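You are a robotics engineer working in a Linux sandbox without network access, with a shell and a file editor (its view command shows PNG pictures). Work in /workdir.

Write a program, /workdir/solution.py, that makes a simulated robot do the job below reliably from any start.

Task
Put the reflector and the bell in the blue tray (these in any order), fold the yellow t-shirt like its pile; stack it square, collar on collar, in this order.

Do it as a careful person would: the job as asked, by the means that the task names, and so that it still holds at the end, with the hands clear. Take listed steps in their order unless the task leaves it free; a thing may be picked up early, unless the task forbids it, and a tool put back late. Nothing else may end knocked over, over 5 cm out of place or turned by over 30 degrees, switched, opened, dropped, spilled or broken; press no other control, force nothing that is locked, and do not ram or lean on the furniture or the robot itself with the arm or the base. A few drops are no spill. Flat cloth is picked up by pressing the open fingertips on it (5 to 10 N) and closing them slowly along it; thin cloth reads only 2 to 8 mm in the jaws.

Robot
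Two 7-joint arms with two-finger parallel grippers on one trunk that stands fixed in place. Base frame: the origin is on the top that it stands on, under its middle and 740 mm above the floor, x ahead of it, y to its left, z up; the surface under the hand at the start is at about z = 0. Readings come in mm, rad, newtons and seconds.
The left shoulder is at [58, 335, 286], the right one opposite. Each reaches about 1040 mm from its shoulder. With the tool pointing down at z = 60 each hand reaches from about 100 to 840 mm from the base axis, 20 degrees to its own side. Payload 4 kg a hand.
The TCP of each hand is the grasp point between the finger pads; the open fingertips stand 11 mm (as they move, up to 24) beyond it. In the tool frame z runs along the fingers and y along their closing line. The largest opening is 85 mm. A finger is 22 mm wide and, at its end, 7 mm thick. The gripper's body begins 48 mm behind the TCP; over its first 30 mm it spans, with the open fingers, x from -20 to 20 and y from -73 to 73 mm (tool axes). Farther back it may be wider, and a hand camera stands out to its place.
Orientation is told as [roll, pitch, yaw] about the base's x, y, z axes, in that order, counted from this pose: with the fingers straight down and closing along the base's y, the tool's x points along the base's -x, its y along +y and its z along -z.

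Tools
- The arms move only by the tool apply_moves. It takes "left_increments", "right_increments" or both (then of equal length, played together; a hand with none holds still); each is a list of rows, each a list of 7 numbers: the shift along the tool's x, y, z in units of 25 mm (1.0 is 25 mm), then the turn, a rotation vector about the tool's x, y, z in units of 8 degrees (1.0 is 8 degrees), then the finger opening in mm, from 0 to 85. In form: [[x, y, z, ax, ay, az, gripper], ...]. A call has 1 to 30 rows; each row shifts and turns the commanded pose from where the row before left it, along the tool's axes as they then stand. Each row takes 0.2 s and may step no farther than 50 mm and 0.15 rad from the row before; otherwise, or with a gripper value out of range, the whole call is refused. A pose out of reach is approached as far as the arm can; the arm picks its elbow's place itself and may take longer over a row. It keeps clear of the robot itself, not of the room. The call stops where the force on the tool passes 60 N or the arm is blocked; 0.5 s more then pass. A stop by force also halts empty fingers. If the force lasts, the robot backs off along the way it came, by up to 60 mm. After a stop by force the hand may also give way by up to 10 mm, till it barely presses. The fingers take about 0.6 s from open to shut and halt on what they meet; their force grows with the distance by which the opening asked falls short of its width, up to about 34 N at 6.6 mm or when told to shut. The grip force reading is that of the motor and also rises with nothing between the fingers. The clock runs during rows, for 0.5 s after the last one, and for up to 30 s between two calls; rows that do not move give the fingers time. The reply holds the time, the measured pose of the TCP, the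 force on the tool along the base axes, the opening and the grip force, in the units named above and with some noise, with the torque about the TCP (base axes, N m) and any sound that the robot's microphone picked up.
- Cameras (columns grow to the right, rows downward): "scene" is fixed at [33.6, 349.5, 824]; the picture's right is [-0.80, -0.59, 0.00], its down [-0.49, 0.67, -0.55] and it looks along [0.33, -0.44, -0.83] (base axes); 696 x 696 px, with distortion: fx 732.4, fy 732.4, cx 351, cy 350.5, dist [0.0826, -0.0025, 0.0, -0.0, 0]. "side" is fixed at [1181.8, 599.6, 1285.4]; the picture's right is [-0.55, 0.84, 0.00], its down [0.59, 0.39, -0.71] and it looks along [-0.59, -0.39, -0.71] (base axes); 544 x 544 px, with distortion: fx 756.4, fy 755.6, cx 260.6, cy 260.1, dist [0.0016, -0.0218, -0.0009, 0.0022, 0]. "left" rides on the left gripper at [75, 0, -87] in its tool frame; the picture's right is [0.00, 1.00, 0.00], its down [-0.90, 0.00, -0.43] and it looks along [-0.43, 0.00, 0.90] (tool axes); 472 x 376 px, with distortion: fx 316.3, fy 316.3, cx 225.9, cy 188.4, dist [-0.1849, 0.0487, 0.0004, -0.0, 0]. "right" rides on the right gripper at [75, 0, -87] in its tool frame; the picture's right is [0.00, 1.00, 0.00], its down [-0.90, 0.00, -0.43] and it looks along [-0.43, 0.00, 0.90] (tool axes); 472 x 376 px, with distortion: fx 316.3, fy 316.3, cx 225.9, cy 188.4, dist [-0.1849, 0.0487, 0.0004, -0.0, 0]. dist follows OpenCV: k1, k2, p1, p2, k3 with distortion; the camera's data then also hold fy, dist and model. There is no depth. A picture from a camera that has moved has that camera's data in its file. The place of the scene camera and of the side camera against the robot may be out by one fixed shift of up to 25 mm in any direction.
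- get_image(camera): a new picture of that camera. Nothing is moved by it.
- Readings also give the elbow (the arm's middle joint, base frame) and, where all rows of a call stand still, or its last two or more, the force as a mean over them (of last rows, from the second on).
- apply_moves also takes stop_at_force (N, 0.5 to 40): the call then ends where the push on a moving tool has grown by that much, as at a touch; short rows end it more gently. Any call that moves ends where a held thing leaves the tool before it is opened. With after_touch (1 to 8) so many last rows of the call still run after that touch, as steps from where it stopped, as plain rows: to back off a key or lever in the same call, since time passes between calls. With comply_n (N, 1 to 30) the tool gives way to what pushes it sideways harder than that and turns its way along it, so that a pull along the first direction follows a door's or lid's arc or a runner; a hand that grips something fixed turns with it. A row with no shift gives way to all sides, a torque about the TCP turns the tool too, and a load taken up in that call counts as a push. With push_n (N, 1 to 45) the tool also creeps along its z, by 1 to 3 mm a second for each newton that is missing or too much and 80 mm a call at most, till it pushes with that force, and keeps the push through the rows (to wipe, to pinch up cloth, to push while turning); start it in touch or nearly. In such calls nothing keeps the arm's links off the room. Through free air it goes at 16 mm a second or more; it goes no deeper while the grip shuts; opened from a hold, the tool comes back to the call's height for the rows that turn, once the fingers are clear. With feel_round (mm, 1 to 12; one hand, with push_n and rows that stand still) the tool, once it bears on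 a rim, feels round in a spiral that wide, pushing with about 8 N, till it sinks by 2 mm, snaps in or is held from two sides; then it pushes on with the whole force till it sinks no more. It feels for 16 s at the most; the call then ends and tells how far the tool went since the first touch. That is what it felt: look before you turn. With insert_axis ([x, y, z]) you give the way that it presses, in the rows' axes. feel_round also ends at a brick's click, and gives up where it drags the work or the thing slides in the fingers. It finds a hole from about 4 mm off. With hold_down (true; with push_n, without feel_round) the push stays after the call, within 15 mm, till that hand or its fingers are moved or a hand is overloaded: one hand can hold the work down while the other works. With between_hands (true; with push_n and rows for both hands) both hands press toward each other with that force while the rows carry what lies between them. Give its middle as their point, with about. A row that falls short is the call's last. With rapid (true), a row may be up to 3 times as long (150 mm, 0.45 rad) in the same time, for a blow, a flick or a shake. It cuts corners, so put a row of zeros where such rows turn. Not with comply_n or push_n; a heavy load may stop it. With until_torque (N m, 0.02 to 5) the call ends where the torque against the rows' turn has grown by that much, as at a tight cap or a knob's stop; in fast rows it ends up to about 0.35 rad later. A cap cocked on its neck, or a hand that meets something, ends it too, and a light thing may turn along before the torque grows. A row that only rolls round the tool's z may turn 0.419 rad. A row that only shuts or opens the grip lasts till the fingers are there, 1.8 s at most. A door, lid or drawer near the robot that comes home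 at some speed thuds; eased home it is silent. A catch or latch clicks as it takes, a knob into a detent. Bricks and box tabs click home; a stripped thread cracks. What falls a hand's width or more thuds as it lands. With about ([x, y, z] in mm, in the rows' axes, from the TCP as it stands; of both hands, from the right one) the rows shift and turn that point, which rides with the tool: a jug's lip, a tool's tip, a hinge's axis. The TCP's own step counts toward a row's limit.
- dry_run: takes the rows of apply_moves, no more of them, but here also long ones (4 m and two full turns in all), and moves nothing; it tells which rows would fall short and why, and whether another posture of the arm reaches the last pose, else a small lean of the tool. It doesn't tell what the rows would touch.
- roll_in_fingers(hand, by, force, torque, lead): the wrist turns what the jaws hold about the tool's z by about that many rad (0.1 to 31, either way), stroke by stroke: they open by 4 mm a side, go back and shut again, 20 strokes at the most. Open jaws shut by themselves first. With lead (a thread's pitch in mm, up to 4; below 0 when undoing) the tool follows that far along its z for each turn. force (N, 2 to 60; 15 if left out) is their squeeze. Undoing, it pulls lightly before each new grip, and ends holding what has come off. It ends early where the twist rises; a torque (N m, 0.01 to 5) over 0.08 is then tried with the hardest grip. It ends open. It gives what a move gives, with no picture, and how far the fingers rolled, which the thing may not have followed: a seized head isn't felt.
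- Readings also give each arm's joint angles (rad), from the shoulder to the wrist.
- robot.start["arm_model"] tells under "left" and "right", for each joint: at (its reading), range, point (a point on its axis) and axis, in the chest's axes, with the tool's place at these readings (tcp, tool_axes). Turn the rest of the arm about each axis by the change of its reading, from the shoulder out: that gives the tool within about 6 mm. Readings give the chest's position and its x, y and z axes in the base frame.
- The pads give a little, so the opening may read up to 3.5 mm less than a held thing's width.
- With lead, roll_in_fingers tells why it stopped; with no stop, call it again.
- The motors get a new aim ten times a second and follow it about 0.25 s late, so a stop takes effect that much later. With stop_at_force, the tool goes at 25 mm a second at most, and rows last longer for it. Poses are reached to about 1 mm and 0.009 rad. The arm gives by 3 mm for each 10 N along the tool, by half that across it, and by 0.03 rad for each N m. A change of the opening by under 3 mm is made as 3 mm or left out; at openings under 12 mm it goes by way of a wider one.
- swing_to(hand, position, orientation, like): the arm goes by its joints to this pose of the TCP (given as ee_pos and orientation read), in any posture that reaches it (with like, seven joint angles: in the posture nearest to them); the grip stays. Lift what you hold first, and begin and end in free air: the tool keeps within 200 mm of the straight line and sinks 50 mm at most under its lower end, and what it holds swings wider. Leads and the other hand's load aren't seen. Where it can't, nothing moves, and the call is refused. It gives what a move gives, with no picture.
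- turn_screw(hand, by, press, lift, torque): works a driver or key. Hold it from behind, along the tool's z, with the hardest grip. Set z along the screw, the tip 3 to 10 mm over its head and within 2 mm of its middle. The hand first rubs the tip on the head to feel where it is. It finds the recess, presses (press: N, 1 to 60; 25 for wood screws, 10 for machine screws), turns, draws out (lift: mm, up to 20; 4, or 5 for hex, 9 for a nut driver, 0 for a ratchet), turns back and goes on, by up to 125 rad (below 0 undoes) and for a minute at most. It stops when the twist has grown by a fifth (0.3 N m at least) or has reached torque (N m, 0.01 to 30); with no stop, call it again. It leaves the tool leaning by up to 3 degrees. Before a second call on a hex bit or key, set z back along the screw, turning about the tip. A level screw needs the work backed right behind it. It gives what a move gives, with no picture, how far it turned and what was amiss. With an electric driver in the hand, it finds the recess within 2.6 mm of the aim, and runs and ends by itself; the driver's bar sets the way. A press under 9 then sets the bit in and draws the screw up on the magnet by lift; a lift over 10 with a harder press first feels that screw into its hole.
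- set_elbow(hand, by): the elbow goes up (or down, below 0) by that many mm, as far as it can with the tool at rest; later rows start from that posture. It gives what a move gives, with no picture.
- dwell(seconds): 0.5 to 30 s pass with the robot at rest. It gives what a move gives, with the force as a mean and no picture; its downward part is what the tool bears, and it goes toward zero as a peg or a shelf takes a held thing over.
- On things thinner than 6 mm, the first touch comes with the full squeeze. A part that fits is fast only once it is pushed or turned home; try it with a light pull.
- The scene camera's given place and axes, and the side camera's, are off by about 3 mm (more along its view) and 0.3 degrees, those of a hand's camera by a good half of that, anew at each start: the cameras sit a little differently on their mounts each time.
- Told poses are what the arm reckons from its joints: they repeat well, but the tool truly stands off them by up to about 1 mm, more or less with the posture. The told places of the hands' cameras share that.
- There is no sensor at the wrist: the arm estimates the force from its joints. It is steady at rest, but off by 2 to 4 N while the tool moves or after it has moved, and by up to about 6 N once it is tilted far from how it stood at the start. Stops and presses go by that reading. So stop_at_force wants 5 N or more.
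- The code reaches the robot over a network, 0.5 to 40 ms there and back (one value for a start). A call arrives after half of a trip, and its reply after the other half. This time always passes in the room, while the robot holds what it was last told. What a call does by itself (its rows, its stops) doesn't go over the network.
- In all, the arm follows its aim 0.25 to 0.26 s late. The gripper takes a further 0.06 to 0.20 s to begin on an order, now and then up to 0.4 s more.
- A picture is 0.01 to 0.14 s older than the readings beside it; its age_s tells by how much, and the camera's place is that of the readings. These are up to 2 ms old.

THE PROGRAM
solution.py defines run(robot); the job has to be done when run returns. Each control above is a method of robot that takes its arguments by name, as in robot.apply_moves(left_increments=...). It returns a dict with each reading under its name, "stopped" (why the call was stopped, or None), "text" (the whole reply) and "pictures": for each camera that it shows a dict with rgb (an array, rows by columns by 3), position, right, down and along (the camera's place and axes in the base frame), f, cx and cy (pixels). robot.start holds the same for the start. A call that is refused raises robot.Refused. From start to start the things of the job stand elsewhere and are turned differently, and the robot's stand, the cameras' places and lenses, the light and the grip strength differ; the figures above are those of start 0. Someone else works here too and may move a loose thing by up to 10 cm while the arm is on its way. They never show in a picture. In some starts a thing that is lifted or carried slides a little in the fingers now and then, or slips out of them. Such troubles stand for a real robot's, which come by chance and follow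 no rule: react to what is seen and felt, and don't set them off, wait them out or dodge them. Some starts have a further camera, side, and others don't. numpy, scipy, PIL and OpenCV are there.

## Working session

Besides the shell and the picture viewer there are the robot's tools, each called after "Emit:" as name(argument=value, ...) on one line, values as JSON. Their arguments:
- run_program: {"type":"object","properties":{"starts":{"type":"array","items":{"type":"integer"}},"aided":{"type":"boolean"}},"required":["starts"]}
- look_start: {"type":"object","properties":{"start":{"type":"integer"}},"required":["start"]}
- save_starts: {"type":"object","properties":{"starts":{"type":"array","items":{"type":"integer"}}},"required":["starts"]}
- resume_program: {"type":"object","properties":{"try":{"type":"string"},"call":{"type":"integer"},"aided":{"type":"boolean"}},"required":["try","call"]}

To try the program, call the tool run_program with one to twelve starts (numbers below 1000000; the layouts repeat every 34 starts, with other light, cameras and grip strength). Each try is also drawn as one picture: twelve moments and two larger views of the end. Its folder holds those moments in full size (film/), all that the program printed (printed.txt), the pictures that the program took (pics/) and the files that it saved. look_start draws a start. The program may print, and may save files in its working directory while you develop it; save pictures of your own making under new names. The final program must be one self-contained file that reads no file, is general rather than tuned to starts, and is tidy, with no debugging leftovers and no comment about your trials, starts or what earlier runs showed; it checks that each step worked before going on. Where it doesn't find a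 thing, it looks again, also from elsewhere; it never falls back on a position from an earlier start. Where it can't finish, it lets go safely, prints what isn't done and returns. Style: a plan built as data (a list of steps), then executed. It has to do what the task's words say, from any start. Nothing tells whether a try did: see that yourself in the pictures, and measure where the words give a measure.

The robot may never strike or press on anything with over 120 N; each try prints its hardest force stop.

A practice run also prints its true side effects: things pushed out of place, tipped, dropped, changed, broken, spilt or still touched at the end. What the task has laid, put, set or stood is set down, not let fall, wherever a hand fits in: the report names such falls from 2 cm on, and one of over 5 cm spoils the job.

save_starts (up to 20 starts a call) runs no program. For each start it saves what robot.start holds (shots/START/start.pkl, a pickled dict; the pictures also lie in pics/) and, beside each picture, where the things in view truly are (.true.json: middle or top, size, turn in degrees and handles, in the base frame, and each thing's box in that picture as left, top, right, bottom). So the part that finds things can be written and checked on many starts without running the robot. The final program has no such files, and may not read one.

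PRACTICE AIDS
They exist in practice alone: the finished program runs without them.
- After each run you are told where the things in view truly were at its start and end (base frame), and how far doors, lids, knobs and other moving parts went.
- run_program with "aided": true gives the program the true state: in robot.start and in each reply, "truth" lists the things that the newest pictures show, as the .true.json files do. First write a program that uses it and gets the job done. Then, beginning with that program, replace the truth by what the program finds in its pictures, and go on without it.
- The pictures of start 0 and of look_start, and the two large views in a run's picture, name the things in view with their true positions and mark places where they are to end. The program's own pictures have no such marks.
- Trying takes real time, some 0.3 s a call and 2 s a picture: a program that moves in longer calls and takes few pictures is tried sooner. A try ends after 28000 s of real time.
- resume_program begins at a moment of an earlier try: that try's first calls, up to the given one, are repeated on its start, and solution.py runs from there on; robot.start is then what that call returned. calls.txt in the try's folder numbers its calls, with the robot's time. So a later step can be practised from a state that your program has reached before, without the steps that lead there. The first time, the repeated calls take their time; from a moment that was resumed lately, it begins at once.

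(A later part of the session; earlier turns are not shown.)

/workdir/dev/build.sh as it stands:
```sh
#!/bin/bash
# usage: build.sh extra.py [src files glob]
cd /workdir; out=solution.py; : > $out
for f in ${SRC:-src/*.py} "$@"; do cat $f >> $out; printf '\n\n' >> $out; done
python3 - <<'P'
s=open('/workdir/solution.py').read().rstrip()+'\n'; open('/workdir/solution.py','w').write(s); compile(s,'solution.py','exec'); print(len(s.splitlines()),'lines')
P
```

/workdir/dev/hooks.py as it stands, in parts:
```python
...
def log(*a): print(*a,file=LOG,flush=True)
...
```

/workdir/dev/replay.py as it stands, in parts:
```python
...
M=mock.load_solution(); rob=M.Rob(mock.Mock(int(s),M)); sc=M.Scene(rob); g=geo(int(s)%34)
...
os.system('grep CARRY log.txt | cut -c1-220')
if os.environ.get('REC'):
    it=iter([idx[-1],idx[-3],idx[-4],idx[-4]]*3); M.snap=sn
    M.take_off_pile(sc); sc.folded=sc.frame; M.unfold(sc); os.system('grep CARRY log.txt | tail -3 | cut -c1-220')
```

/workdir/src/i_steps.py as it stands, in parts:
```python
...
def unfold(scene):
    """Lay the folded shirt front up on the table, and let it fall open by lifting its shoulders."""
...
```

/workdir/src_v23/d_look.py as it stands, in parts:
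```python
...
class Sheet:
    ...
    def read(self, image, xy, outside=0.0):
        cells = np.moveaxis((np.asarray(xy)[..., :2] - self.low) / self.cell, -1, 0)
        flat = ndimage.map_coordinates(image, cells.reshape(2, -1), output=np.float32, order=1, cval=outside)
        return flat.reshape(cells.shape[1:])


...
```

```bash
cd /workdir; cat src/g_cloth.py src/h_fold.py
```

```text
# ---------------------------------------------------------------- seeing the shirt

# A spread shirt, measured from the middle of its hem as (toward the collar, aside).
SHIRT_LENGTH, BODY_HALF, ARMPIT, CUFF = 432.0, 158.0, 250.0, (332.0, 228.0)
SHIRT_AREA = 145000.0
# The collar's seam is an arc round the neck, with these half axes (down the chest, aside).
COLLAR_SEAM, NECK_TO_PRINT = (60.0, 55.0), 146.0
PILE_NECK = 104.0       # how far the neck of a folded shirt lies from its middle


@dataclass
class Corner:
    place: np.ndarray
    inward: np.ndarray
    angle: float        # between the edges right at the corner
    wide_angle: float   # between the edges a hand's width away

    def inside(self, depth):
        return self.place + depth * self.inward


def count_near(corners, places):
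    return sum(any(np.linalg.norm(corner.place - place) < 60 for place in places) for corner in corners)


def grown(box, margin):
    return Box(box.middle, box.angle, box.length + 2 * margin, box.width + 2 * margin, box.height)


def cover(box, view, sheet, z):
    """The cells of the plane at height z in which a picture shows a box."""
    corners = box.corners() - view.position[:2]
    levels = [view.position[:2] + corners * (view.position[2] - z) / (view.position[2] - h) for h in (0, box.height)]
    cells = (np.concatenate(levels) - sheet.low) / sheet.cell
    return cv2.fillConvexPoly(np.zeros(sheet.shape, np.uint8), cv2.convexHull(cells[:, ::-1].astype(np.int32)), 1) > 0


class Cloth:
    """The largest yellow cloth in the pictures, as it lies at height z; the pile is left out."""

    def __init__(self, views, middle, z, pile=None):
        self.sheet = sheet = Sheet.around(middle, 420, 2.0)
        self.colours = colours = Colours(*Mosaic(views).top(sheet, z))
        yellow = smoothed(colours.yellow, 1.0)
        for view in views if pile else []:
            yellow &= ~cover(grown(pile, 5), view, sheet, z)
        parts = blobs(ndimage.binary_opening(yellow, iterations=2), sheet, 12000)
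        if not parts:
            raise Setback("the shirt is not in sight")
        self.mask = parts[0]
        self.area = self.mask.sum() * sheet.cell ** 2
        self.box = enclosing_box(sheet.xy[self.mask], 110.0)
        self.distances = signed_distance(self.mask, sheet)
        line = max(cv2.findContours(self.mask.astype(np.uint8), cv2.RETR_EXTERNAL, cv2.CHAIN_APPROX_NONE)[0], key=len)
        self.edge = evenly(sheet.place(np.concatenate([line, line[:1]])[:, 0, ::-1]), 3.0)
        self.hidden = 3.0 * (sheet.read(cv2.erode(colours.seen.astype(np.uint8), np.ones((5, 5))), self.edge) < 1).sum()

    def distance(self, xy):
        return self.sheet.read(self.distances, xy, 100.0)

    def corners(self):
        """The places where the outline turns outward sharply."""
        edge = ndimage.gaussian_filter1d(self.edge, 0.8, axis=0, mode="wrap")
        back, ahead, far_back, far_ahead = (unit(np.roll(edge, steps, 0) - edge) for steps in (11, -11, 35, -35))
        inward = unit(back + ahead)
        angle, wide = (np.arccos(np.clip((a * b).sum(1), -1, 1)) for a, b in ((back, ahead), (far_back, far_ahead)))
        angle = np.where(self.distance(edge + 8 * inward) < 0, angle, np.pi)
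        sharpest = (angle < np.radians(135)) & (angle == ndimage.minimum_filter1d(angle, 13, mode="wrap"))
        return [Corner(self.edge[k], inward[k], angle[k], wide[k]) for k in np.flatnonzero(sharpest)]

    def far_corners(self, held):
        """Pairs of corners, the sharpest and farthest apart first; those just held come late."""
        return sorted(itertools.combinations(self.corners(), 2), key=lambda pair: (
            40 * (pair[0].angle + pair[1].angle) - np.linalg.norm(pair[0].place - pair[1].place)
            + 170 * count_near(pair, held)))

    def hem(self, held):
        """Two square corners with a straight edge as long as the hem between them, or None."""
        fits = []
        for pair in itertools.combinations(self.corners(), 2):
            width = np.linalg.norm(pair[0].place - pair[1].place)
            bulge = np.abs(self.distance(np.linspace(pair[0].place, pair[1].place, 20))).max()
            skew = sum(abs(angle - np.pi / 2) for corner in pair for angle in (corner.angle, corner.wide_angle))
            misfit = bulge + 15 * skew + over(2 * BODY_HALF - width) / 6 + over(width - 2 * BODY_HALF - 10)
            fits.append((misfit + 5 * count_near(pair, held) ** 2, pair))
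        misfit, pair = min(fits, key=lambda fit: fit[0], default=(np.inf, None))
        return pair if misfit < 60 and self.area > 0.35 * SHIRT_AREA else None

    def spread_frame(self, guess, table):
        """Where a flat shirt lies near a guess (the hem's middle, the collar's way), or None."""
        body = evenly(np.array([(ARMPIT - 50, -BODY_HALF), (0, -BODY_HALF), (0, BODY_HALF), (ARMPIT - 50, BODY_HALF)]), 10)
        place, misfit = fit_outline(self.sheet, self.mask, body, [*guess.middle, guess.angle])
        frame = Box(place[:2], place[2], 0, 0)
        shoulders = frame.point(np.array([340, 340, 375]), np.array([-95, 95, 0]))
        covered = (self.distance(shoulders) < 0) | (table.distance(shoulders) > 0)
        near = np.linalg.norm(frame.middle - guess.middle) < 70 and abs(frame.angle - guess.angle) < 0.25
        whole = covered.all() and self.area > 0.8 * SHIRT_AREA
        return frame if near and whole and np.percentile(np.abs(misfit), 85) < 14 else None

    def corners_at(self, places):
        corners = self.corners()
        return [min(corners, key=lambda corner: np.linalg.norm(corner.place - place)) for place in places]

    def shows_print(self, frame):
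        chest = Box(frame.point(SHIRT_LENGTH - NECK_TO_PRINT), frame.angle, 170, 170).distance(self.sheet.xy) < 0
        return (print_mask(self.colours, self.mask, self.sheet) & chest).sum() * self.sheet.cell ** 2 > 120

    def ends(self, frame, half_width):
        """Between which distances along a frame's axis the cloth lies."""
        along, aside = frame.local(self.edge).T
        along = along[np.abs(aside) < half_width]
        if len(along) < 10:
            raise Rumpled("the shirt does not lie where it was laid")
        return np.median(along[along < (along.min() + along.max()) / 2]), along.max()

    def sides(self, frame, low, high):
        """For each side of a frame's axis (1 is its left), how far out the cloth ends between two distances along it."""
        along, aside = frame.local(self.sheet.xy[self.mask]).T
        bands = [aside[np.abs(along - middle) < 3] for middle in np.linspace(low, high, 5)]
        if not all(len(band) for band in bands):
            raise Rumpled("the shirt does not lie where it was laid")
        return {side: np.median([(side * band).max() for band in bands]) for side in (1, -1)}


def find_front(view, pile):
    """Where the neck and the middle of the print lie on the pile, from its middle; None if the print is hidden."""
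    sheet = Sheet.around(pile.middle, 220, 1.5)
    colours = Colours(*view.top(sheet, pile.height + 20))
    cloth = ndimage.binary_fill_holes(colours.yellow) & (pile.distance(sheet.xy) < 40)
    printed = print_mask(colours, cloth, sheet)
    if printed.sum() * sheet.cell ** 2 < 300:
        return None
    chest = pile.local(sheet.xy[printed]).mean(0)
    dark = cv2.GaussianBlur(colours.light, (0, 0), 2.5) - colours.light
    dark = cv2.GaussianBlur(np.clip(dark, -0.04, 0.04) * ndimage.binary_erosion(cloth, iterations=4), (0, 0), 1.0)
    seam = heading(np.radians(np.arange(115, 246, 3))) * COLLAR_SEAM
    necks = chest + np.array(list(itertools.product(NECK_TO_PRINT + np.arange(-18, 19, 1.5), np.arange(-45, 46, 1.5))))
    match = sheet.read(dark, pile.point(*np.moveaxis(necks[:, None] + seam, -1, 0))).mean(1)
    return necks[match.argmax()], chest
# ---------------------------------------------------------------- planning the shirt's moves

# The folded shirt is a little narrower at the hem, so that the lower half stays hidden under the chest.
PACKET_LENGTH, HEM_HALF, SHOULDER_HALF = 229.0, 75.0, 88.0
EDGE_INSET, CORNER_INSET, HEM_STRETCH, HEM_DROP = 3.0, 8.0, 10.0, 420.0
CUFF_SPAN, CUFF_DROP, SHOULDER_DROP = 415.0, 345.0, 400.0
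FLAP_SHIFT = 8.0        # both sides are put down this far to the left of their mirror images
# A pinch on the strip's corner gathers the least cloth at this slant of its closing line, and more at any other.
BEST_SLANT, MOST_GATHERED = 0.3, 45.0
PACKET_CREEP = 10.0     # how far the packet's middle moves toward the collar as it is let go and smoothed
PINCH_HEIGHT = 1.0
# Edges of several layers are scooped up: one finger pins them a bite from the edge, the other comes from outside.
STRIP_BITE, PACKET_BITE, SCOOP_START = 26.0, 32.0, 22.0
STRIP_GRIP, PACKET_GRIP = 57.0, 62.0    # how far from the middle the hands take them


def lay_way(end, axis, length, laid):
    """The way that lays hanging cloth out along an axis, moving against it and dragging the cloth a little."""
    taut = min(laid - 60, 0.75 * length)
    steps = [(laid + 35, length + 10), (laid - 0.4 * taut, length - 0.4 * taut), (laid - taut, length - taut + 5),
             (6, 16), (0, 10)]
    return np.array([at_height(end + along * axis, z) for along, z in steps])


def hang_tracks(pinches, span, last_span, way, axis):
    """Both hands lift their pinches (left, right), draw them apart, and follow the way side by side."""
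    middle, line = np.mean(pinches, 0), pinches[0] - pinches[1]
    turn = wrap(bearing(across(axis)) - bearing(line))
    lifted = 0.3 * middle + 0.7 * way[1, :2]
    rise = ((middle, PINCH_HEIGHT), (middle, 90), (lifted, 220), (lifted, 225), ((lifted + way[0, :2]) / 2, way[0, 2] + 25))
    middles = np.concatenate([[at_height(xy, z) for xy, z in rise], way])
    turns = turn * np.array([0, 0, 0.4, 0.4, 0.7] + [1] * len(way))
    first = np.linalg.norm(line)
    spans = np.array([first, first, min(first + 20, span), *[span] * 4, *[last_span] * 3])
    offsets = np.column_stack([heading(bearing(line) + turns) * spans[:, None] / 2, 0 * spans])
    return {hand: Track(middles + SIDE[hand] * offsets, bearing(across(line)), 20, 8, turns) for hand in HANDS}


def arc_track(start, end, height, insist, drawback=0.0):
    """A pinch that is carried over in an arc, as when turning a page."""
    angles = np.linspace(0, np.pi, 5)
    xy = start + np.outer(1 - np.cos(angles), end - start) / 2
    z = np.linspace(PINCH_HEIGHT, height, 5) + 0.375 * np.linalg.norm(end - start) * np.sin(angles)
    return Track(np.column_stack([xy, z]), bearing(end - start), insist, 25, drawback=drawback)


def either_way(tracks):
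    """The ways to share one or two tracks out to the hands."""
    return [dict(zip(hands, tracks)) for hands in (HANDS, HANDS[::-1])]


def easiest(options, limits):
    """The paths, the cost and the tracks of the best of several sets of tracks."""
    rated = [(*orient(tracks, limits), tracks) for tracks in options]
    return min(rated, key=lambda result: result[1] + max(track.drawback for track in result[2].values()))


def side_track(frame, side, along, aside, line, drawback=0.0):
    """The arc that mirrors a place on one side of the shirt in a line along it."""
    end = side * (2 * line - aside) + FLAP_SHIFT
    return arc_track(frame.point(along, side * aside), frame.point(along, end), 12, 10, drawback=drawback)


def hem_tracks(frame, side, start, edge):
    """Arcs for the side's edge: best from the hem's corner, else from farther up or farther in."""
    return [side_track(frame, side, start + 15 + up, edge - EDGE_INSET - inward, HEM_HALF + 8, up / 10 + inward / 4)
            for up, inward in ((0, 0), (25, 0), (50, 0), (0, 14), (25, 14))]


def sleeve_track(frame, side, along, aside):
    """A sleeve that does not lie stretched out has slack, and so is drawn farther over."""
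    return side_track(frame, side, along, aside, SHOULDER_HALF + 12 - np.clip(CUFF[1] - aside, 0, 45) / 4)


def half_track(frame, along, aside, slant=BEST_SLANT, insist=30):
    """The arc that turns a corner of the narrow strip over toward the shoulders; at its end the bite falls forward."""
    line = SHIRT_LENGTH - PACKET_LENGTH + 4 - MOST_GATHERED * np.sin(slant - BEST_SLANT) ** 2
    return replace(arc_track(frame.point(along, aside), frame.point(2 * line - along, aside), 28, insist),
                   leans=np.outer([0, 0, 0, 0.5, 1], -0.5 * heading(frame.angle)),
                   closing=frame.angle - slant * np.sign(aside), opening=STRIP_BITE + SCOOP_START + 3,
                   scoop=heading(frame.angle - 0.8 * np.sign(aside)))


def half_tracks(frame, pinches, limits):
    """The arcs for both corners, each as long as suits the slant that its hand can pinch with."""
    paths, tracks = easiest(either_way([half_track(frame, *pinch) for pinch in pinches]), limits)[::2]
    for hand, path in paths.items():
        along, aside = frame.local(path[0])
        slant = wrap(frame.angle - path[0, 3] - np.pi / 2, np.pi) * np.sign(aside)
        tracks[hand] = half_track(frame, along, aside, slant, insist=1000)
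    return tracks


def transfer_tracks(packet, goal, flip, short):
    """Lift the packet by its fold, hang it over the goal's collar end, or short of it, and lay it front up.

    The boxes point to the collar, and their height is that of the surface under the packet.
    """
    length = packet.length - PACKET_BITE
    lifts = [(PACKET_BITE, PINCH_HEIGHT), (PACKET_BITE + 35, 110), (150, length + 60)]
    touch = packet.length / 2 - PACKET_CREEP - short
    end = touch - length + min(short, 0)
    lay = [(-60, length + 45), (touch - 40, length + 40), (touch, length + 15), (touch - 12, length - 18),
           (end + 0.62 * length, 0.7 * length), (end + 0.25 * length, 0.34 * length), (end, 16)]
    turns = wrap(goal.angle + flip * np.pi - packet.angle) * np.repeat([0, 1], [len(lifts), len(lay)])
    leans = np.outer(np.arange(len(turns)) >= len(turns) - 2, 0.6 * heading(goal.angle))
    hangs, steady, tracks = np.array([0, 0.5, 1, 1, 1, 1, 1, 1, 0.5, 0]), np.repeat([110, 20], [7, 2]), {}
    for hand in HANDS:
        aside = PACKET_GRIP * SIDE[hand] * np.sign(np.cos(packet.angle))
        points = [at_height(packet.point(along - packet.length / 2, aside), packet.height + z) for along, z in lifts]
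        points += [at_height(goal.point(along, -aside if flip else aside), goal.height + z) for along, z in lay]
        tracks[hand] = Track(np.array(points), packet.angle, 80, steady, turns, leans, rolls=2.0, hangs=hangs,
                             drawback=short / 2, opening=PACKET_BITE + SCOOP_START, scoop=heading(packet.angle))
    return tracks


def room(scene, xy):
    """The distance from places on the table to the nearest thing or part of the robot."""
    feet = np.array([(0, 0), SHOULDER["left"][:2], SHOULDER["right"][:2]])
    return np.min([box.distance(xy) for box in scene.arms.limits.boxes]
                  + [np.linalg.norm(xy - foot, axis=-1) - 55 for foot in feet], 0)


def awkward(xy, hands=HANDS):
    """A rough measure of how far the hands have to lean to get to places on the table."""
    reach = [np.linalg.norm(xy - SHOULDER[hand][:2], axis=-1) for hand in hands]
    return np.min([(over(280 - r) / 85) ** 2 + (over(r - 660) / 85) ** 2 for r in reach], 0)


def frames_to_try(scene, rough_cost, count):
    """The frames (middle, angle) that a rough cost finds best, no two of them alike."""
    grid = np.array(list(itertools.product(np.arange(90, 700, 12), np.arange(-700, 701, 14),
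                                           np.radians(np.arange(-45, 46, 5)))))
    grid = grid[(scene.table.distance(grid) < -20) & (room(scene, grid[:, :2]) > 15)]

    def at(points):
        return grid[:, None, :2] + turned(np.array(points, float)[None], grid[:, 2:])

    cost, found = rough_cost(at) + (grid[:, 2] / 0.4) ** 2, []
    left = cost.copy()
    for _ in range(count):
        best = left.argmin()
        found.append((cost[best], Box(grid[best, :2], grid[best, 2], 0, 0)))
        left[np.linalg.norm((grid - grid[best]) * [1.5, 1, 200], axis=1) < 45] = np.inf
    return found


def choose_frame(scene):
    """Where to spread the shirt for folding: the middle of its hem and the direction of its collar."""
    body = [(SHIRT_LENGTH, 0), *itertools.product(np.linspace(0, 370, 9), np.linspace(-BODY_HALF, BODY_HALF, 7))]
    hem, cuffs = mirrored([(0, BODY_HALF)]), mirrored([CUFF])

    def rough_cost(at):
        cost = (over(22 - room(scene, at(body))) / 8).max(1) ** 2
        cost += (over(45 - room(scene, at(hem))) / 15).sum(1) + (over(30 - room(scene, at(cuffs))) / 18).sum(1)
        cost += ((over(scene.table.distance(at(hem)) + 30) / 6) ** 2).sum(1)
        cost += ((over(scene.table.distance(at(cuffs)) + 25) / 14) ** 2).sum(1)
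        cost += (over(scene.table.distance(at(body))).max(1) / 45) ** 2
        cost += sum(awkward(at([(0, SIDE[hand] * BODY_HALF), (SHIRT_LENGTH, SIDE[hand] * BODY_HALF)]), [hand]).sum(1)
                    for hand in HANDS)
        return cost

    def full_cost(frame):
        axis = heading(frame.angle)
        way = lay_way(frame.point(15), axis, HEM_DROP, HEM_DROP)[[0, 2, 4]]
        lay = {hand: Track(way + at_height(SIDE[hand] * BODY_HALF * across(axis), 0), frame.angle, 20, 8)
               for hand in HANDS}
        moves = [[lay], either_way([half_track(frame, STRIP_BITE, side * STRIP_GRIP) for side in (1, -1)])]
        moves += [either_way([hem_tracks(frame, side, 0, BODY_HALF)[1], sleeve_track(frame, side, *np.subtract(CUFF, 12))])
                  for side in (1, -1)]
        return sum(easiest(options, scene.arms.limits)[1] for options in moves) / 3

    return min(frames_to_try(scene, rough_cost, 5), key=lambda found: found[0] + full_cost(found[1]))[1]


def opening_tracks(scene, pinches, span=CUFF_SPAN, drop=CUFF_DROP, margin=55):
    """Lift two corners, draw them apart, and lay the shirt out in a free lane, its lower edge away from the robot."""
    frame = scene.place
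    far = next(along for along in range(390, 0, -10) if along < 220
               or scene.table.distance(frame.point(along, np.array([BODY_HALF, -BODY_HALF]))).max() < -margin)
    near = max(far - drop, 50)
    lane = np.arange(near - 10, near + 190, 20)
    left, right = (next(aside for aside in range(140, 300, 8) if aside > 270
                        or room(scene, frame.point(lane, side * aside)).min() < 35) for side in (1, -1))
    last = min(span, left + right)
    offset = np.clip(0, last / 2 - right, left - last / 2)
    way = lay_way(frame.point(near, offset), heading(frame.angle), drop, far - near)
    return hang_tracks(pinches, span, last, way, heading(frame.angle))


def spreading_tracks(scene, pinches):
    """Hang the shirt by its hem, held taut so that it does not roll over, and lay it out in its place."""
    axis, span = heading(scene.place.angle), 2 * (BODY_HALF - CORNER_INSET)
    way = lay_way(scene.place.point(15), axis, HEM_DROP, HEM_DROP)
    tracks = hang_tracks(pinches, span + HEM_STRETCH, span + HEM_STRETCH, way, axis)
    for hand, track in tracks.items():
        track.points[-1, :2] -= SIDE[hand] * (HEM_STRETCH - 4) / 2 * across(axis)
    return tracks


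def crosswise_tracks(scene, pinches, side):
    """Hang the shirt by its hem and set it down with the hem turned by a right angle."""
    axis, span = side * across(heading(scene.place.angle)), 2 * (BODY_HALF - CORNER_INSET)
    way = lay_way(scene.place.point(185) - 70 * axis, axis, HEM_DROP, 130)
    return hang_tracks(pinches, span, span, way, axis)
```

```bash
cd /workdir; cat src/i_steps.py src/j_plan.py; cat dev/hooks.py
```

```text
# ---------------------------------------------------------------- handling the shirt

def backed_off(pose, distance):
    return pose - np.concatenate([distance * tool_axes(pose)[:, 2], np.zeros(3)])


def holding(arms, hands):
    return [hand for hand in hands if 0.8 < arms.width(hand) < 22]


def work_fingers(arms, poses, openings, scoops):
    """Append rows that set the openings in turn; the hands sway by a hair, so that no row waits for the fingers."""
    for opening, sway in itertools.product(openings, (1.2, 0.0)):
        arms.add({hand: opened(pose, opening, scoops[hand]) + [*(sway * heading(pose[3])), 0, 0, 0, 0]
                  for hand, pose in poses.items()}, dict.fromkeys(poses, float(opening)))


def pinch(arms, poses, opening, scoops):
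    """Press the open fingertips on the cloth and close them slowly along it; returns the hands that hold it."""
    starts = {hand: opened(pose, opening, scoops[hand]) for hand, pose in poses.items()}
    arms.pose = arms.measured()
    arms.add({hand: raised(pose, 14) for hand, pose in starts.items()})
    arms.play()
    arms.add(starts, rows=2)
    work_fingers(arms, poses, [*np.arange(opening, 12, -7), 0], scoops)
    arms.play()
    for _ in range(3):
        stuck = [hand for hand in poses if arms.width(hand) > 14]
        if stuck:
            arms.add({hand: raised(arms.pose[hand], 2) for hand in stuck}, rows=3)
            arms.play()
    return holding(arms, poses)


def release(arms, hands):
    work_fingers(arms, {hand: arms.pose[hand] for hand in hands}, [34, 34], dict.fromkeys(hands, (0, 0)))
    arms.add({hand: backed_off(arms.pose[hand], 40) for hand in hands}, step=20)
    arms.lift(hands, max(arms.pose[hand][2] for hand in hands) + 50)


def follow_holding(arms, paths, step, turn_back, until=None):
    """Follow paths from where the hands are; tells whether the cloth came along.

    If it did not, what is still held is put down at the paths' start or, from the point turn_back on, at their end.
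    """
    held = holding(arms, paths)
    arms.follow({hand: path[:until] for hand, path in paths.items()}, step)
    if arms.play(exact=False) and holding(arms, paths) == held:
        return True
    off = sum(np.linalg.norm(path[:, :3] - arms.pose[hand][:3], axis=1) for hand, path in paths.items())
    reached = off.argmin()
    for point in range(reached, -1, -1) if reached < turn_back else range(reached, len(off)):
        if holding(arms, paths):
            arms.add({hand: path[point] for hand, path in paths.items()}, step=step)
            arms.play(exact=False)
    set_down(arms)
    return False


def hang_and_lay(arms, paths, step):
    """Lift the cloth, widen the hands' distance until it is taut, and go on no wider; tells whether it came along."""
    line = paths["left"][:, :2] - paths["right"][:, :2]
    spans = np.linalg.norm(line, axis=1)
    if spans[3] - spans[2] < 15:
        return follow_holding(arms, paths, step, turn_back=2)
    if not follow_holding(arms, paths, step, turn_back=2, until=3):
        return False
    arms.add({hand: path[3] for hand, path in paths.items()})
    if not arms.play(exact=False, stop_at_force=7):
        span = np.linalg.norm(arms.pose["left"][:2] - arms.pose["right"][:2]) - 12
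        inward = np.pad(over(spans - span)[:, None] / 2 * unit(line), ((0, 0), (0, 4)))
        paths = {hand: np.array([eased(hand, pose, arms.limits) for pose in path - SIDE[hand] * inward])
                 for hand, path in paths.items()}
    return follow_holding(arms, {hand: path[3:] for hand, path in paths.items()}, step, turn_back=0)


def carry_cloth(scene, options, step=ROW_SHIFT, hang=False, enough=2):
    """Pinch the cloth, carry it along the easiest of the tracks and let go; tells whether it came along."""
    arms = scene.arms
    paths, cost, tracks = easiest(options, arms.limits)
    if cost > 1.5 * TOO_TIGHT:
        raise Setback("the shirt is out of reach")
    opening, goals = max(track.opening for track in tracks.values()), {}
    for hand, path in paths.items():
        path[0] = resting_on(path[0])
        above = in_free_air(raised(opened(path[0], opening, tracks[hand].scoop), 20), path[0, 2] + 70)
        goals[hand] = eased(hand, above, arms.limits)
    resting = {OTHER[hand]: arms.aside(OTHER[hand], paths[hand]) for hand in paths if len(paths) == 1}
    arms.travel({**resting, **goals}, dict.fromkeys(paths, opening))
    scene.cloth = None
    pinched = pinch(arms, {hand: path[0] for hand, path in paths.items()}, opening,
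                    {hand: track.scoop for hand, track in tracks.items()})
    carried = len(pinched) >= min(enough, len(paths))
    if carried and hang:
        carried = hang_and_lay(arms, paths, step)
    elif carried:
        carried = follow_holding(arms, paths, step, turn_back=len(paths[pinched[0]]) // 2)
    scene.held = [arms.pose[hand][:2] for hand in paths]
    release(arms, paths)
    if not carried and any(scene.things["tray"].distance(path[0]) < 70 for path in paths.values()):
        scene.locate("tray")
    return carried


def see_shirt(scene, z=5.0):
    """Look at the shirt where it is expected, and from elsewhere until all of its outline has been seen."""
    views, attempts = [], iter(range(5))
    while scene.cloth is None:
        if next(attempts, None) is None:
            raise Setback("the shirt is not in sight")
        if scene.shirt is None:
            overview(scene)
            scene.shirt = spot_shirt(scene)
            continue
        outline = grown(scene.shirt, 25).corners()
        points = evenly(np.concatenate([outline, outline[:1]]), 90)
        points = scene.shirt.middle + 0.9 * (points - scene.shirt.middle)
        try:
            views.append(look_at(scene.arms, np.column_stack([points, 0 * points[:, 0]]), nearest=400, avoid=views))
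            cloth = Cloth(views, scene.shirt.middle, z, scene.things["pile"])
        except Setback:
            scene.shirt = None
            continue
        scene.shirt = cloth.box
        if cloth.hidden < 10 or len(views) > 2:
            scene.cloth = cloth
    return scene.cloth


def expect(scene, frame, low, high, half_width):
    scene.shirt = Box(frame.point((low + high) / 2), frame.angle, high - low, 2 * half_width, 110.0)


def within_reach(scene, cloth, wished, depth=2.0):
    """The place on the cloth nearest to a wished one where the fingers find table and room."""
    places = cloth.sheet.xy[cloth.distances < -depth]
    places = places[(scene.table.distance(places) < -12) & (room(scene, places) > 30)]
    if not len(places):
        raise Setback("the shirt cannot be reached")
    nearest = places[np.linalg.norm(places - wished, axis=1).argmin()]
    return wished if np.linalg.norm(nearest - wished) < cloth.sheet.cell else nearest


def hem_pinches(scene, cloth, corners):
    """Where to take the hem by two corners, in their order."""
    line = unit(corners[0].place - corners[1].place)
    inward = across(line) * np.sign(across(line) @ (corners[0].inward + corners[1].inward))
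    return [within_reach(scene, cloth, corner.place + EDGE_INSET * inward - sign * CORNER_INSET * line)
            for corner, sign in zip(corners, (1, -1))]


def left_first(scene, corners):
    return sorted(corners, key=lambda corner: -scene.place.local(corner.place)[1])


def turn_over(scene):
    """Swap the hands on the hem, by way of setting it down crosswise, and spread the shirt on its other face."""
    cloth = scene.cloth
    pinches = hem_pinches(scene, cloth, cloth.corners_at(scene.frame.point(0, np.array([BODY_HALF, -BODY_HALF]))))
    if not carry_cloth(scene, [crosswise_tracks(scene, pinches, side) for side in (1, -1)], hang=True):
        return False
    expect(scene, scene.place, 20, 350, 170)
    swapped = see_shirt(scene).corners_at(scene.held[::-1])
    return count_near(swapped, scene.held) == 2 and spread_by_hem(scene, swapped)


def transfer(scene, packet, goal, flip, enough=2):
    """Carry the packet to a place, and note whether it lies on the pile then; tells whether all went as planned."""
    options = [transfer_tracks(packet, goal, flip, short) for short in (-25, -5, 15)]
    carried = carry_cloth(scene, options, step=35, enough=enough)
    pile, (left, right) = scene.things["pile"], scene.held
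    scene.stacked = None
    if pile.distance((left + right) / 2) < 20:
        axis = across(unit(left - right)) * -np.sign(np.cos(pile.angle))
        middle = (left + right) / 2 + (packet.length / 2 - PACKET_BITE) * axis
        scene.shirt, scene.stacked = None, Box(middle, bearing(axis), packet.length, packet.width, pile.height)
    return carried


def packet_on_table(frame, cloth):
    """The box of the folded shirt, from its near edge to the collar."""
    fold = cloth.ends(frame, 50)[0]
    sides, length = cloth.sides(frame, fold + 25, fold + 65), SHIRT_LENGTH - fold
    middle = np.clip(0, 70 - sides[-1], sides[1] - 70) if sides[1] + sides[-1] > 210 else (sides[1] - sides[-1]) / 2
    return Box(frame.point(fold + length / 2, middle), frame.angle, length, 2 * SHOULDER_HALF)


def sleeve_pinch(scene, frame, side):
    """The place (along, aside) nearest to the tip of a sleeve that sticks out, or None."""
    places = scene.cloth.sheet.xy[scene.cloth.distances < -9]
    local = frame.local(places) * [1, side]
    free = ((scene.table.distance(places) < -16) & (room(scene, places) > 38)
            & (local[:, 0] > 250) & (local[:, 1] > SHOULDER_HALF + 22))
    return local[free][(local[free] @ [0.7, 1.0]).argmax()] if free.any() else None


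def hang_and_see(scene, tracks):
    """Hang the shirt along the tracks, and look at how it has come to lie."""
    carried = carry_cloth(scene, [tracks], hang=True)
    expect(scene, scene.place, 0, SHIRT_LENGTH, CUFF[1])
    see_shirt(scene)
    return carried


def spread_by_hem(scene, corners):
    return hang_and_see(scene, spreading_tracks(scene, hem_pinches(scene, scene.cloth, corners)))


def spread_by_far_end(scene):
    far_end = scene.place.local(scene.cloth.edge)[:, 0].max() + 40
    return spread_by_hem(scene, scene.cloth.corners_at(scene.place.point(far_end, np.array([190, -190]))))


def shake_out(scene):
    """Free the hem of a roughly spread shirt by lifting its sleeves, and spread it again."""
    sleeves = {side: sleeve_pinch(scene, scene.place, side) for side in (1, -1)}
    if all(sleeve is not None for sleeve in sleeves.values()):
        pinches = [scene.place.point(along, side * aside) for side, (along, aside) in sleeves.items()]
        if hang_and_see(scene, opening_tracks(scene, pinches)):
            spread_by_far_end(scene)


def unfold(scene):
    """Lay the folded shirt front up on the table, and let it fall open by lifting its shoulders."""
    place, scene.folded = scene.place, False
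    packet = scene.stacked or packet_on_table(scene.frame, see_shirt(scene, 14.0))
    goal = Box(place.point(max(220, packet.length / 2 + 35)), place.angle + np.pi, 0, 0)
    transfer(scene, packet, goal, flip=not scene.stacked, enough=1)
    if scene.stacked:
        raise Setback("the shirt did not come off the pile")
    scene.shirt = replace(goal, length=packet.length + 30, width=220)
    for _ in range(3):
        cloth = see_shirt(scene, 14.0)
        collar = place.local(cloth.edge)[:, 0].min()
        sides = cloth.sides(place, collar + 70, collar + 110)
        middle = np.clip(0, SHOULDER_HALF - sides[-1], sides[1] - SHOULDER_HALF)
        pinches = [within_reach(scene, cloth, place.point(collar + 28, middle + 68 * side), 10) for side in (1, -1)]
        span = np.linalg.norm(pinches[0] - pinches[1]) + 8
        carried = hang_and_see(scene, opening_tracks(scene, pinches, span, SHOULDER_DROP, margin=85))
        if carried and scene.cloth.area > 0.4 * SHIRT_AREA:
            if spread_by_far_end(scene):
                shake_out(scene)
            return


def spread_shirt(scene):
    """Lay the shirt out flat, front down: first by two far corners, to free the hem, then by the hem."""
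    scene.place = scene.place or choose_frame(scene)
    if scene.stacked or scene.folded:
        unfold(scene)
    roughly_spread = False
    for _ in range(9):
        cloth = see_shirt(scene)
        scene.frame = cloth.spread_frame(scene.place, scene.table)
        if scene.frame and not cloth.shows_print(scene.frame):
            return
        hem = cloth.hem(scene.held)
        if scene.frame:
            roughly_spread = turn_over(scene)
        elif roughly_spread and cloth.area > 0.55 * SHIRT_AREA:
            shake_out(scene)
            roughly_spread = False
        elif hem:
            roughly_spread = spread_by_hem(scene, left_first(scene, hem))
        else:
            corners = sorted(cloth.far_corners(scene.held)[0], key=lambda corner: -corner.place[1])
            hang_and_see(scene, opening_tracks(scene, [within_reach(scene, cloth, c.inside(14)) for c in corners]))
            roughly_spread = False
    raise Setback("the shirt does not lie flat")


def fold_side(scene, side):
    """Fold one side of the shirt, with its sleeve, over onto the back; again, if a part stays out."""
    frame, scene.folded = scene.frame, True
    for _ in range(4):
        cloth = see_shirt(scene, 7.0)
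        edge, sleeve = cloth.sides(frame, 20, 60)[side], sleeve_pinch(scene, frame, side)
        sleeves = [] if sleeve is None else [sleeve_track(frame, side, *sleeve)]
        if edge > HEM_HALF + 35:
            hems = hem_tracks(frame, side, cloth.ends(frame, 70)[0], edge)
            carry_cloth(scene, [shared for hem in hems for shared in either_way(sleeves + [hem])], step=35)
        elif sleeves:
            carry_cloth(scene, either_way(sleeves), step=35)
        else:
            return
    raise Rumpled("the shirt's side does not stay folded")


def fold_half(scene):
    """Bring the hem up toward the shoulders."""
    frame, cloth = scene.frame, see_shirt(scene, 7.0)
    low, high = cloth.sides(frame, 25, 90), cloth.sides(frame, 290, 350)
    if not (125 < low[1] + low[-1] < 200 and 155 < high[1] + high[-1] < 208):
        raise Rumpled("the folded sides do not leave the width of the pile")
    hem, chest = (frame.point(along, (sides[1] - sides[-1]) / 2)
                  for along, sides in ((cloth.ends(frame, 50)[0], low), (320, high)))
    scene.frame = frame = Box(hem, bearing(chest - hem), 0, 0)
    edge = frame.local([within_reach(scene, cloth, frame.point(6, side * STRIP_GRIP)) for side in (1, -1)])
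    if not carry_cloth(scene, [half_tracks(frame, edge + [STRIP_BITE - 6, 0], scene.arms.limits)]):
        raise Setback("the hem did not come along")
    expect(scene, frame, SHIRT_LENGTH - PACKET_LENGTH - 20, SHIRT_LENGTH + 20, SHOULDER_HALF + 20)


def stack(scene):
    """Turn the packet over onto the pile, collar on collar."""
    frame, cloth = scene.frame, see_shirt(scene, 14.0)
    packet, (along, aside) = packet_on_table(frame, cloth), frame.local(cloth.edge).T
    if abs(packet.length - PACKET_LENGTH) > 32 or along.max() > SHIRT_LENGTH + 30 or np.ptp(aside) > PILE_SIZE[1] + 35:
        raise Rumpled("the packet does not have the size of the pile")
    if not transfer(scene, packet, scene.locate("pile"), flip=True) and not scene.stacked:
        raise Setback("the packet did not come along")


def stroke(scene, place, shift, opening, turn=0.0):
    """Press the open fingertips lightly on the stack and draw them a little way; the upper layers go along."""
    arms, pile = scene.arms, scene.things["pile"]
    points = np.array([at_height(pile.point(*xy), pile.height + 6) for xy in (place, np.add(place, shift))])
    track = Track(points, pile.angle + bearing(across(shift)), 30, 1e3, np.array([0, turn]), rolls=0.0)
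    paths, cost, _ = easiest([{hand: track} for hand in HANDS], arms.limits)
    (hand, (start, end)), = paths.items()
    if cost > TOO_TIGHT:
        return
    arms.travel({hand: eased(hand, raised(start, 85), arms.limits), OTHER[hand]: arms.aside(OTHER[hand], paths[hand])},
                {hand: opening})
    arms.add({hand: raised(start, 40)})
    arms.play()
    height = lower(arms, hand, start, 5)
    arms.add({hand: arms.pose[hand]}, rows=3)
    arms.add({hand: raised(end, height)}, step=6)
    arms.play(exact=False, push_n=4)
    arms.lift([hand], CLEAR_HEIGHT, step=25)


def inspect_stack(scene):
    """How far the shirt's neck and chest are off their places, and how far it juts out over the pile's edges."""
    pile, views = scene.things["pile"], []
    half = np.array([pile.length, pile.width]) / 2
    patch = pile.point(*np.transpose(list(itertools.product(np.linspace(-1.25, 1.25, 6), repeat=2)) * half))
    for sign in (1, -1):
        views.append(look_at(scene.arms, np.column_stack([patch, np.full(len(patch), pile.height)]), nearest=380,
                             aim=at_height(pile.point(*(sign * half)), pile.height)))
    fronts = [front for front in (find_front(view, pile) for view in views) if front]
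    if not fronts:
        raise Rumpled("the shirt on the pile does not show its front")
    neck, chest = np.mean(fronts, 0) - [(PILE_NECK, 0), (PILE_NECK - NECK_TO_PRINT, 0)]
    outlines = [pile.local(Cloth([view], pile.middle, pile.height).edge) for view in views]
    juts = []
    for axis, sign in itertools.product((0, 1), (1, -1)):
        nearest = np.argmin([abs(sign * pile.local(view.position)[axis] - half[axis]) for view in views])
        juts.append((sign * outlines[nearest][:, axis]).max() - half[axis])
    return neck, chest, np.array(juts)


def smooth(scene):
    """Stroke the crease that the fingers have left out toward the fold and toward the collar."""
    stroke(scene, (-100, 0), (-14, 0), OPEN)
    stroke(scene, (0, 0), (14, 0), OPEN)


def square_up(scene):
    """Shift the collar of the shirt on the pile until it lies square."""
    for tries_left in (2, 1, 0):
        neck, chest, juts = inspect_stack(scene)
        if abs(neck[1]) < 13 or not tries_left:
            break
        shift = -np.clip(0.85 * neck[1], -30, 30)
        stroke(scene, (50, 0.7 * neck[1] + 52 * np.sign(shift)), (0, shift), 50.0, shift / 170)
    too_large = juts.max() > 25 or juts.reshape(2, 2).sum(1).max() > 36
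    if too_large or abs(neck[0]) > 23 or abs(neck[1]) > 20 or abs(chest[1]) > 20:
        raise Rumpled("the shirt does not lie square on the pile")


def keep_in_tray(scene):
    """Make sure that the small things have stayed in the tray."""
    for name in SMALL_THINGS:
        put_in_tray(scene, name)


def clear_hands(scene):
    scene.arms.go_home()
# ---------------------------------------------------------------- the plan

@dataclass
class Step:
    aim: str
    action: callable
    arguments: tuple = ()
    needs_shape: bool = False   # whether the step builds on the shape that the shirt was given before


SPREAD = Step("spread the shirt out, front down", spread_shirt)
PLAN = [
    Step("look over the table", survey),
    *(Step(f"put the {name} in the tray", put_in_tray, (name,)) for name in SMALL_THINGS),
    SPREAD,
    Step("fold the shirt's left side in", fold_side, (1,), needs_shape=True),
    Step("fold the shirt's right side in", fold_side, (-1,), needs_shape=True),
    Step("fold the shirt in half", fold_half, needs_shape=True),
    Step("stack the shirt on its pile", stack, needs_shape=True),
    Step("smooth the shirt", smooth, needs_shape=True),
    Step("have the shirt lie square on its pile", square_up, needs_shape=True),
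    Step("check the things in the tray", keep_in_tray),
    Step("take the hands clear", clear_hands),
]
TRIES_PER_STEP, FRESH_STARTS = 4, 3


def carry_out(scene, step):
    """Try a step until it has worked; returns what kept it from working, or None."""
    problem = None
    for _ in range(TRIES_PER_STEP):
        try:
            return step.action(scene, *step.arguments)
        except Setback as setback:
            problem = setback
        with contextlib.suppress(Setback):
            let_go(scene.arms)
        if isinstance(problem, Rumpled) and step.needs_shape:
            break
    return problem


def run(robot):
    scene, index, fresh_starts = Scene(robot), 0, 0
    while index < len(PLAN):
        step = PLAN[index]
        problem = carry_out(scene, step)
        if not problem:
            index += 1
        elif step.needs_shape and fresh_starts < FRESH_STARTS:
            index, fresh_starts = PLAN.index(SPREAD), fresh_starts + 1
        else:
            print(f"Stopped, as {problem}. Not done:", "; ".join(step.aim for step in PLAN[index:-1]))
            with contextlib.suppress(Setback):
                clear_hands(scene)
            return
    print("The job is done.")
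# ---- experiment
import os, time, pickle
START=int(os.getcwd().split('start')[-1]); VAR=START//34
LOG=open('log.txt','w')
def log(*a): print(*a,file=LOG,flush=True)
_call=Arms.call
def call(self,control,**k):
    t0=time.time(); _call(self,control,**k); r=self.reading
    dev=[np.round(np.linalg.norm(posture(h,pose_from_reading(h,r))[2][14]-r[h+'_elbow'])) for h in HANDS]
    log(self.robot.n,control,'t %.1f real %.0f'%(r['time'],time.time()-t0),r['stopped'],[(h[0],r[h+'_ee_pos'],r[h+'_ft_force'],r[h+'_gripper_width']) for h in HANDS],'elb',*dev)
    if 'reach' in r['text'] or 'block' in str(r['stopped']): log('   TEXT',repr([l for l in r['text'].split('\n') if 'reach' in l or 'short' in l]),[r[h+'_joint angles'] for h in HANDS])
Arms.call=call
TRUTH={}
class Rob:
    def __init__(s,r): s.r=r; s.start=r.start; s.Refused=r.Refused; s.n=0; s.note(r.start)
    def note(s,x):
        for t in x.get('truth',[]):
            if not (t['name'].startswith('folded') and t['centre'][2]<20): TRUTH[t['name']]=t
    def __getattr__(s,n):
        def f(**k):
            x=getattr(s.r,n)(**k); s.note(x); s.n+=1; return x
        return f
_snap=snap; VIEWS=[]
def snap(arms,hand,*a,**k):
    v=_snap(arms,hand,*a,**k); VIEWS.append(v)
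    pickle.dump(dict(v.__dict__,hand=hand,truth=dict(TRUTH)),open('v%03d.pkl'%len(VIEWS),'wb')); log('VIEW',len(VIEWS),hand); return v
_see=see_shirt
def see_shirt(scene,*a,**k):
    c=_see(scene,*a,**k); log('SEE',len(VIEWS),scene.arms.robot.n,round(c.area),c.hidden,scene.frame or scene.place,TRUTH.get('yellow t-shirt',{})); return c
_easiest=easiest
_carry=carry_cloth
def carry_cloth(scene,options,*a,**k):
    p,c,_=_easiest(options,scene.arms.limits)
    log('CARRY',scene.arms.robot.n,round(c,1),{h:np.round(np.r_[q[0,:3],np.degrees(q[0,3:]),q[-1,:3],np.degrees(q[-1,3:])]).tolist() for h,q in p.items()})
    D=lambda v: v.__dict__ if isinstance(v,Box) else v
    pickle.dump(dict(table=D(scene.table),shirt=D(scene.shirt),frame=D(scene.frame),place=D(scene.place),fixed=[b.__dict__ for b in scene.fixed],things={n:b.__dict__ for n,b in scene.things.items()}),open('state%03d.pkl'%scene.arms.robot.n,'wb'))
    r=_carry(scene,options,*a,**k); log('CARRIED',r)
    if not r: print('LOST',end=' ')
    return r
_pinch=pinch
def pinch(arms,poses,*a,**k):
    r=_pinch(arms,poses,*a,**k); print([arms.width(h) for h in poses],end=' '); return r
```

```bash
cd /workdir/dev; python3 - <<'P'
s=open('replay.py').read()
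i=s.index("if os.environ.get('REC')")
s=s[:i]+'''if os.environ.get('REC'):
    it=iter([idx[-1],idx[-3],idx[-4],idx[-4],idx[-4],idx[-4]]*3); M.snap=sn
    sc.cloth=None
    M.unfold(sc); os.system('grep CARRY log.txt | tail -6 | cut -c1-220')
'''
open('replay.py','w').write(s)
P
cat lib.py; ./build.sh dev/hooks.py dev/x9.py; export OMP_NUM_THREADS=1; time REC=1 python3 replay.py 022 480 2>&1 | tail -40
```

```text
import sys, glob, pickle, types, numpy as np, cv2
sys.path.insert(0,'/workdir/dev')
from mont import mont
S=types.ModuleType('sol'); sys.modules['sol']=S
for f in sorted(glob.glob('/workdir/src/*.py')): exec(compile(open(f).read(),f,'exec'),S.__dict__)
def views(run,s):
    out=[]
    for f in sorted(glob.glob(f'/workdir/runs/{run}_start{s}/v*.pkl')):
        v=S.View.__new__(S.View); v.__dict__.update(pickle.load(open(f,'rb'))); out.append(v)
    return out
def show(ims,cols,w,h=None): mont([np.ascontiguousarray(i[...,::-1]) for i in ims],'/workdir/view/m.jpg',cols,w,h)
def px(sheet,xy): 
    c=(np.asarray(xy)[...,:2]-sheet.low)/sheet.cell; return np.round(c[...,::-1]).astype(np.int32)
def poly(im,sheet,xy,col=(0,255,0),closed=True,th=1): cv2.polylines(im,[px(sheet,xy)],closed,col,th)
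def dot(im,sheet,xy,col=(255,0,0),r=3): cv2.circle(im,tuple(map(int,px(sheet,xy))),r,col,-1)
def text(im,t,at=(5,20),s=.6): cv2.putText(im,str(t),at,0,s,(0,255,0),2 if s>.5 else 1)
def geo(L):
    g=pickle.load(open('/workdir/dev/geo.pkl','rb'))[L]
    sc=types.SimpleNamespace(table=S.Box(**g['table']),fixed=[S.Box(**b) for b in g['fixed']],things={k:S.Box(**g[k]) for k in ('tray','pile')},cuffs=g['cuffs'],heap=g['heap'])
    sc.arms=types.SimpleNamespace(limits=S.Limits(sc.fixed+list(sc.things.values()))); return sc
def draw(sc,L=''):
    sh=S.Sheet((-200,-900),(1000,900),5.); im=np.zeros(sh.shape+(3,),np.uint8)
    cv2.fillPoly(im,[px(sh,sc.table.corners())],(110,75,50))
    for b in sc.fixed: poly(im,sh,b.corners(),(255,255,255))
    cv2.fillPoly(im,[px(sh,sc.things['tray'].corners())],(0,60,200)); cv2.fillPoly(im,[px(sh,sc.things['pile'].corners())],(200,170,0))
    dot(im,sh,sc.things['pile'].point(100),(0,0,0))
    for c in ((0,0),(60,330),(60,-330)): dot(im,sh,c,(200,200,200),10)
    poly(im,sh,sc.cuffs,(255,0,255),False); text(im,L); return im,sh
1909 lines
CARRY 5 1.6 {'left': [280.0, 244.0, 1.0, 150.0, -19.0, 11.0, 186.0, 338.0, 10.0, 94.0, -32.0, 18.0], 'right': [435.0, 87.0, 1.0, -210.0, -13.0, 8.0, 150.0, -76.0, 10.0, -264.0, -32.0, 10.0]}
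CARRY 14 0.6 {'left': [458.0, 261.0, 1.0, 85.0, 1.0, 7.0, 142.0, 234.0, 10.0, 83.0, -29.0, 10.0], 'right': [434.0, -29.0, 1.0, -95.0, -1.0, -7.0, 116.0, -69.0, 10.0, -94.0, -16.0, -6.0]}
CARRY 22 0.7 {'left': [465.0, 271.0, 1.0, 168.0, -7.0, 2.0, 410.0, 9.0, 12.0, 168.0, -7.0, 2.0], 'right': [143.0, 253.0, 1.0, -192.0, -22.0, 5.0, 116.0, 122.0, 12.0, -192.0, -22.0, 5.0]}
CARRY 30 1.1 {'left': [83.0, -38.0, 1.0, 168.0, -29.0, 6.0, 109.0, 87.0, 12.0, 168.0, -29.0, 6.0], 'right': [383.0, -179.0, 1.0, -192.0, -7.0, 2.0, 435.0, 67.0, 12.0, -192.0, -7.0, 2.0]}
CARRY 37 3.0 {'left': [134.0, 156.0, 1.0, 181.0, -37.0, -10.0, 422.0, 97.0, 28.0, 181.0, -37.0, -1.0], 'right': [111.0, 44.0, 1.0, -159.0, -17.0, 3.0, 383.0, -12.0, 28.0, -155.0, -25.0, 22.0]}
CARRY 45 19.1 {'left': [346.0, 119.0, 1.0, 243.0, -9.0, -38.0, 313.0, 588.0, 58.0, 264.0, -33.0, -17.0], 'right': [321.0, -2.0, 1.0, -102.0, 9.0, -2.0, 319.0, 464.0, 58.0, -87.0, -1.0, 30.0]}
CARRY 45 19.1 {'left': [346.0, 119.0, 1.0, 243.0, -9.0, -38.0, 313.0, 588.0, 58.0, 264.0, -33.0, -17.0], 'right': [321.0, -2.0, 1.0, -102.0, 9.0, -2.0, 319.0, 464.0, 58.0, -87.0, -1.0, 30.0]}
CARRY 63 4.0 {'left': [313.0, 588.0, 43.0, 273.0, -9.0, -0.0, 427.0, 119.0, 16.0, 265.0, -30.0, 3.0], 'right': [319.0, 464.0, 43.0, -252.0, -25.0, 47.0, 417.0, -5.0, 16.0, -273.0, -31.0, 42.0]}
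CARRY 71 2.3 {'left': [332.0, 122.0, 1.0, 235.0, -22.0, -31.0, 170.0, 151.0, 10.0, 240.0, -32.0, -24.0], 'right': [320.0, -13.0, 1.0, -80.0, 1.0, -7.0, 158.0, 8.0, 10.0, -80.0, 1.0, -7.0]}
CARRY 79 0.6 {'left': [485.0, 95.0, 1.0, 69.0, 0.0, 0.0, 142.0, 234.0, 10.0, 85.0, -30.0, 3.0], 'right': [380.0, -182.0, 1.0, -111.0, -3.0, -7.0, 116.0, -69.0, 10.0, -94.0, -16.0, -6.0]}
CARRY 88 0.7 {'left': [465.0, 271.0, 1.0, 260.0, -3.0, -15.0, 186.0, 338.0, 10.0, 269.0, -31.0, -13.0], 'right': [383.0, -187.0, 1.0, -100.0, -3.0, -15.0, 150.0, -76.0, 10.0, -94.0, -16.0, -6.0]}
CARRY 95 0.8 {'left': [464.0, 274.0, 1.0, 245.0, -3.0, -7.0, 142.0, 234.0, 10.0, 252.0, -31.0, 3.0], 'right': [384.0, -188.0, 1.0, -100.0, -3.0, -15.0, 116.0, -69.0, 10.0, -94.0, -16.0, -6.0]}

see 31872.0 10
[3.0, 3.0] 
see 105768.0 11
[3.0, 3.0] 
see 146736.0 13
[3.0, 3.0] 
see 110380.0 18
[3.0, 3.0] 
see 73932.0 23
[3.0, 3.0] 
see 36056.0 24
[3.0, 3.0] | neck,chest,juts [25.0, 1.0] [26.0, 6.0] [25.0, -4.0, 6.0, 14.0] top 110.0 the shirt does not lie square on the pile
time 157.1 28.728231834
[3.0, 3.0] 
see 36056.0 32
[3.0, 3.0] 
see 111552.0 34
[3.0, 3.0] 
see 146736.0 35
[3.0, 3.0] 
see 146736.0 37
[3.0, 3.0] 
see 146736.0 38
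real	0m38.392s
user	0m37.758s
sys	0m0.580s
```

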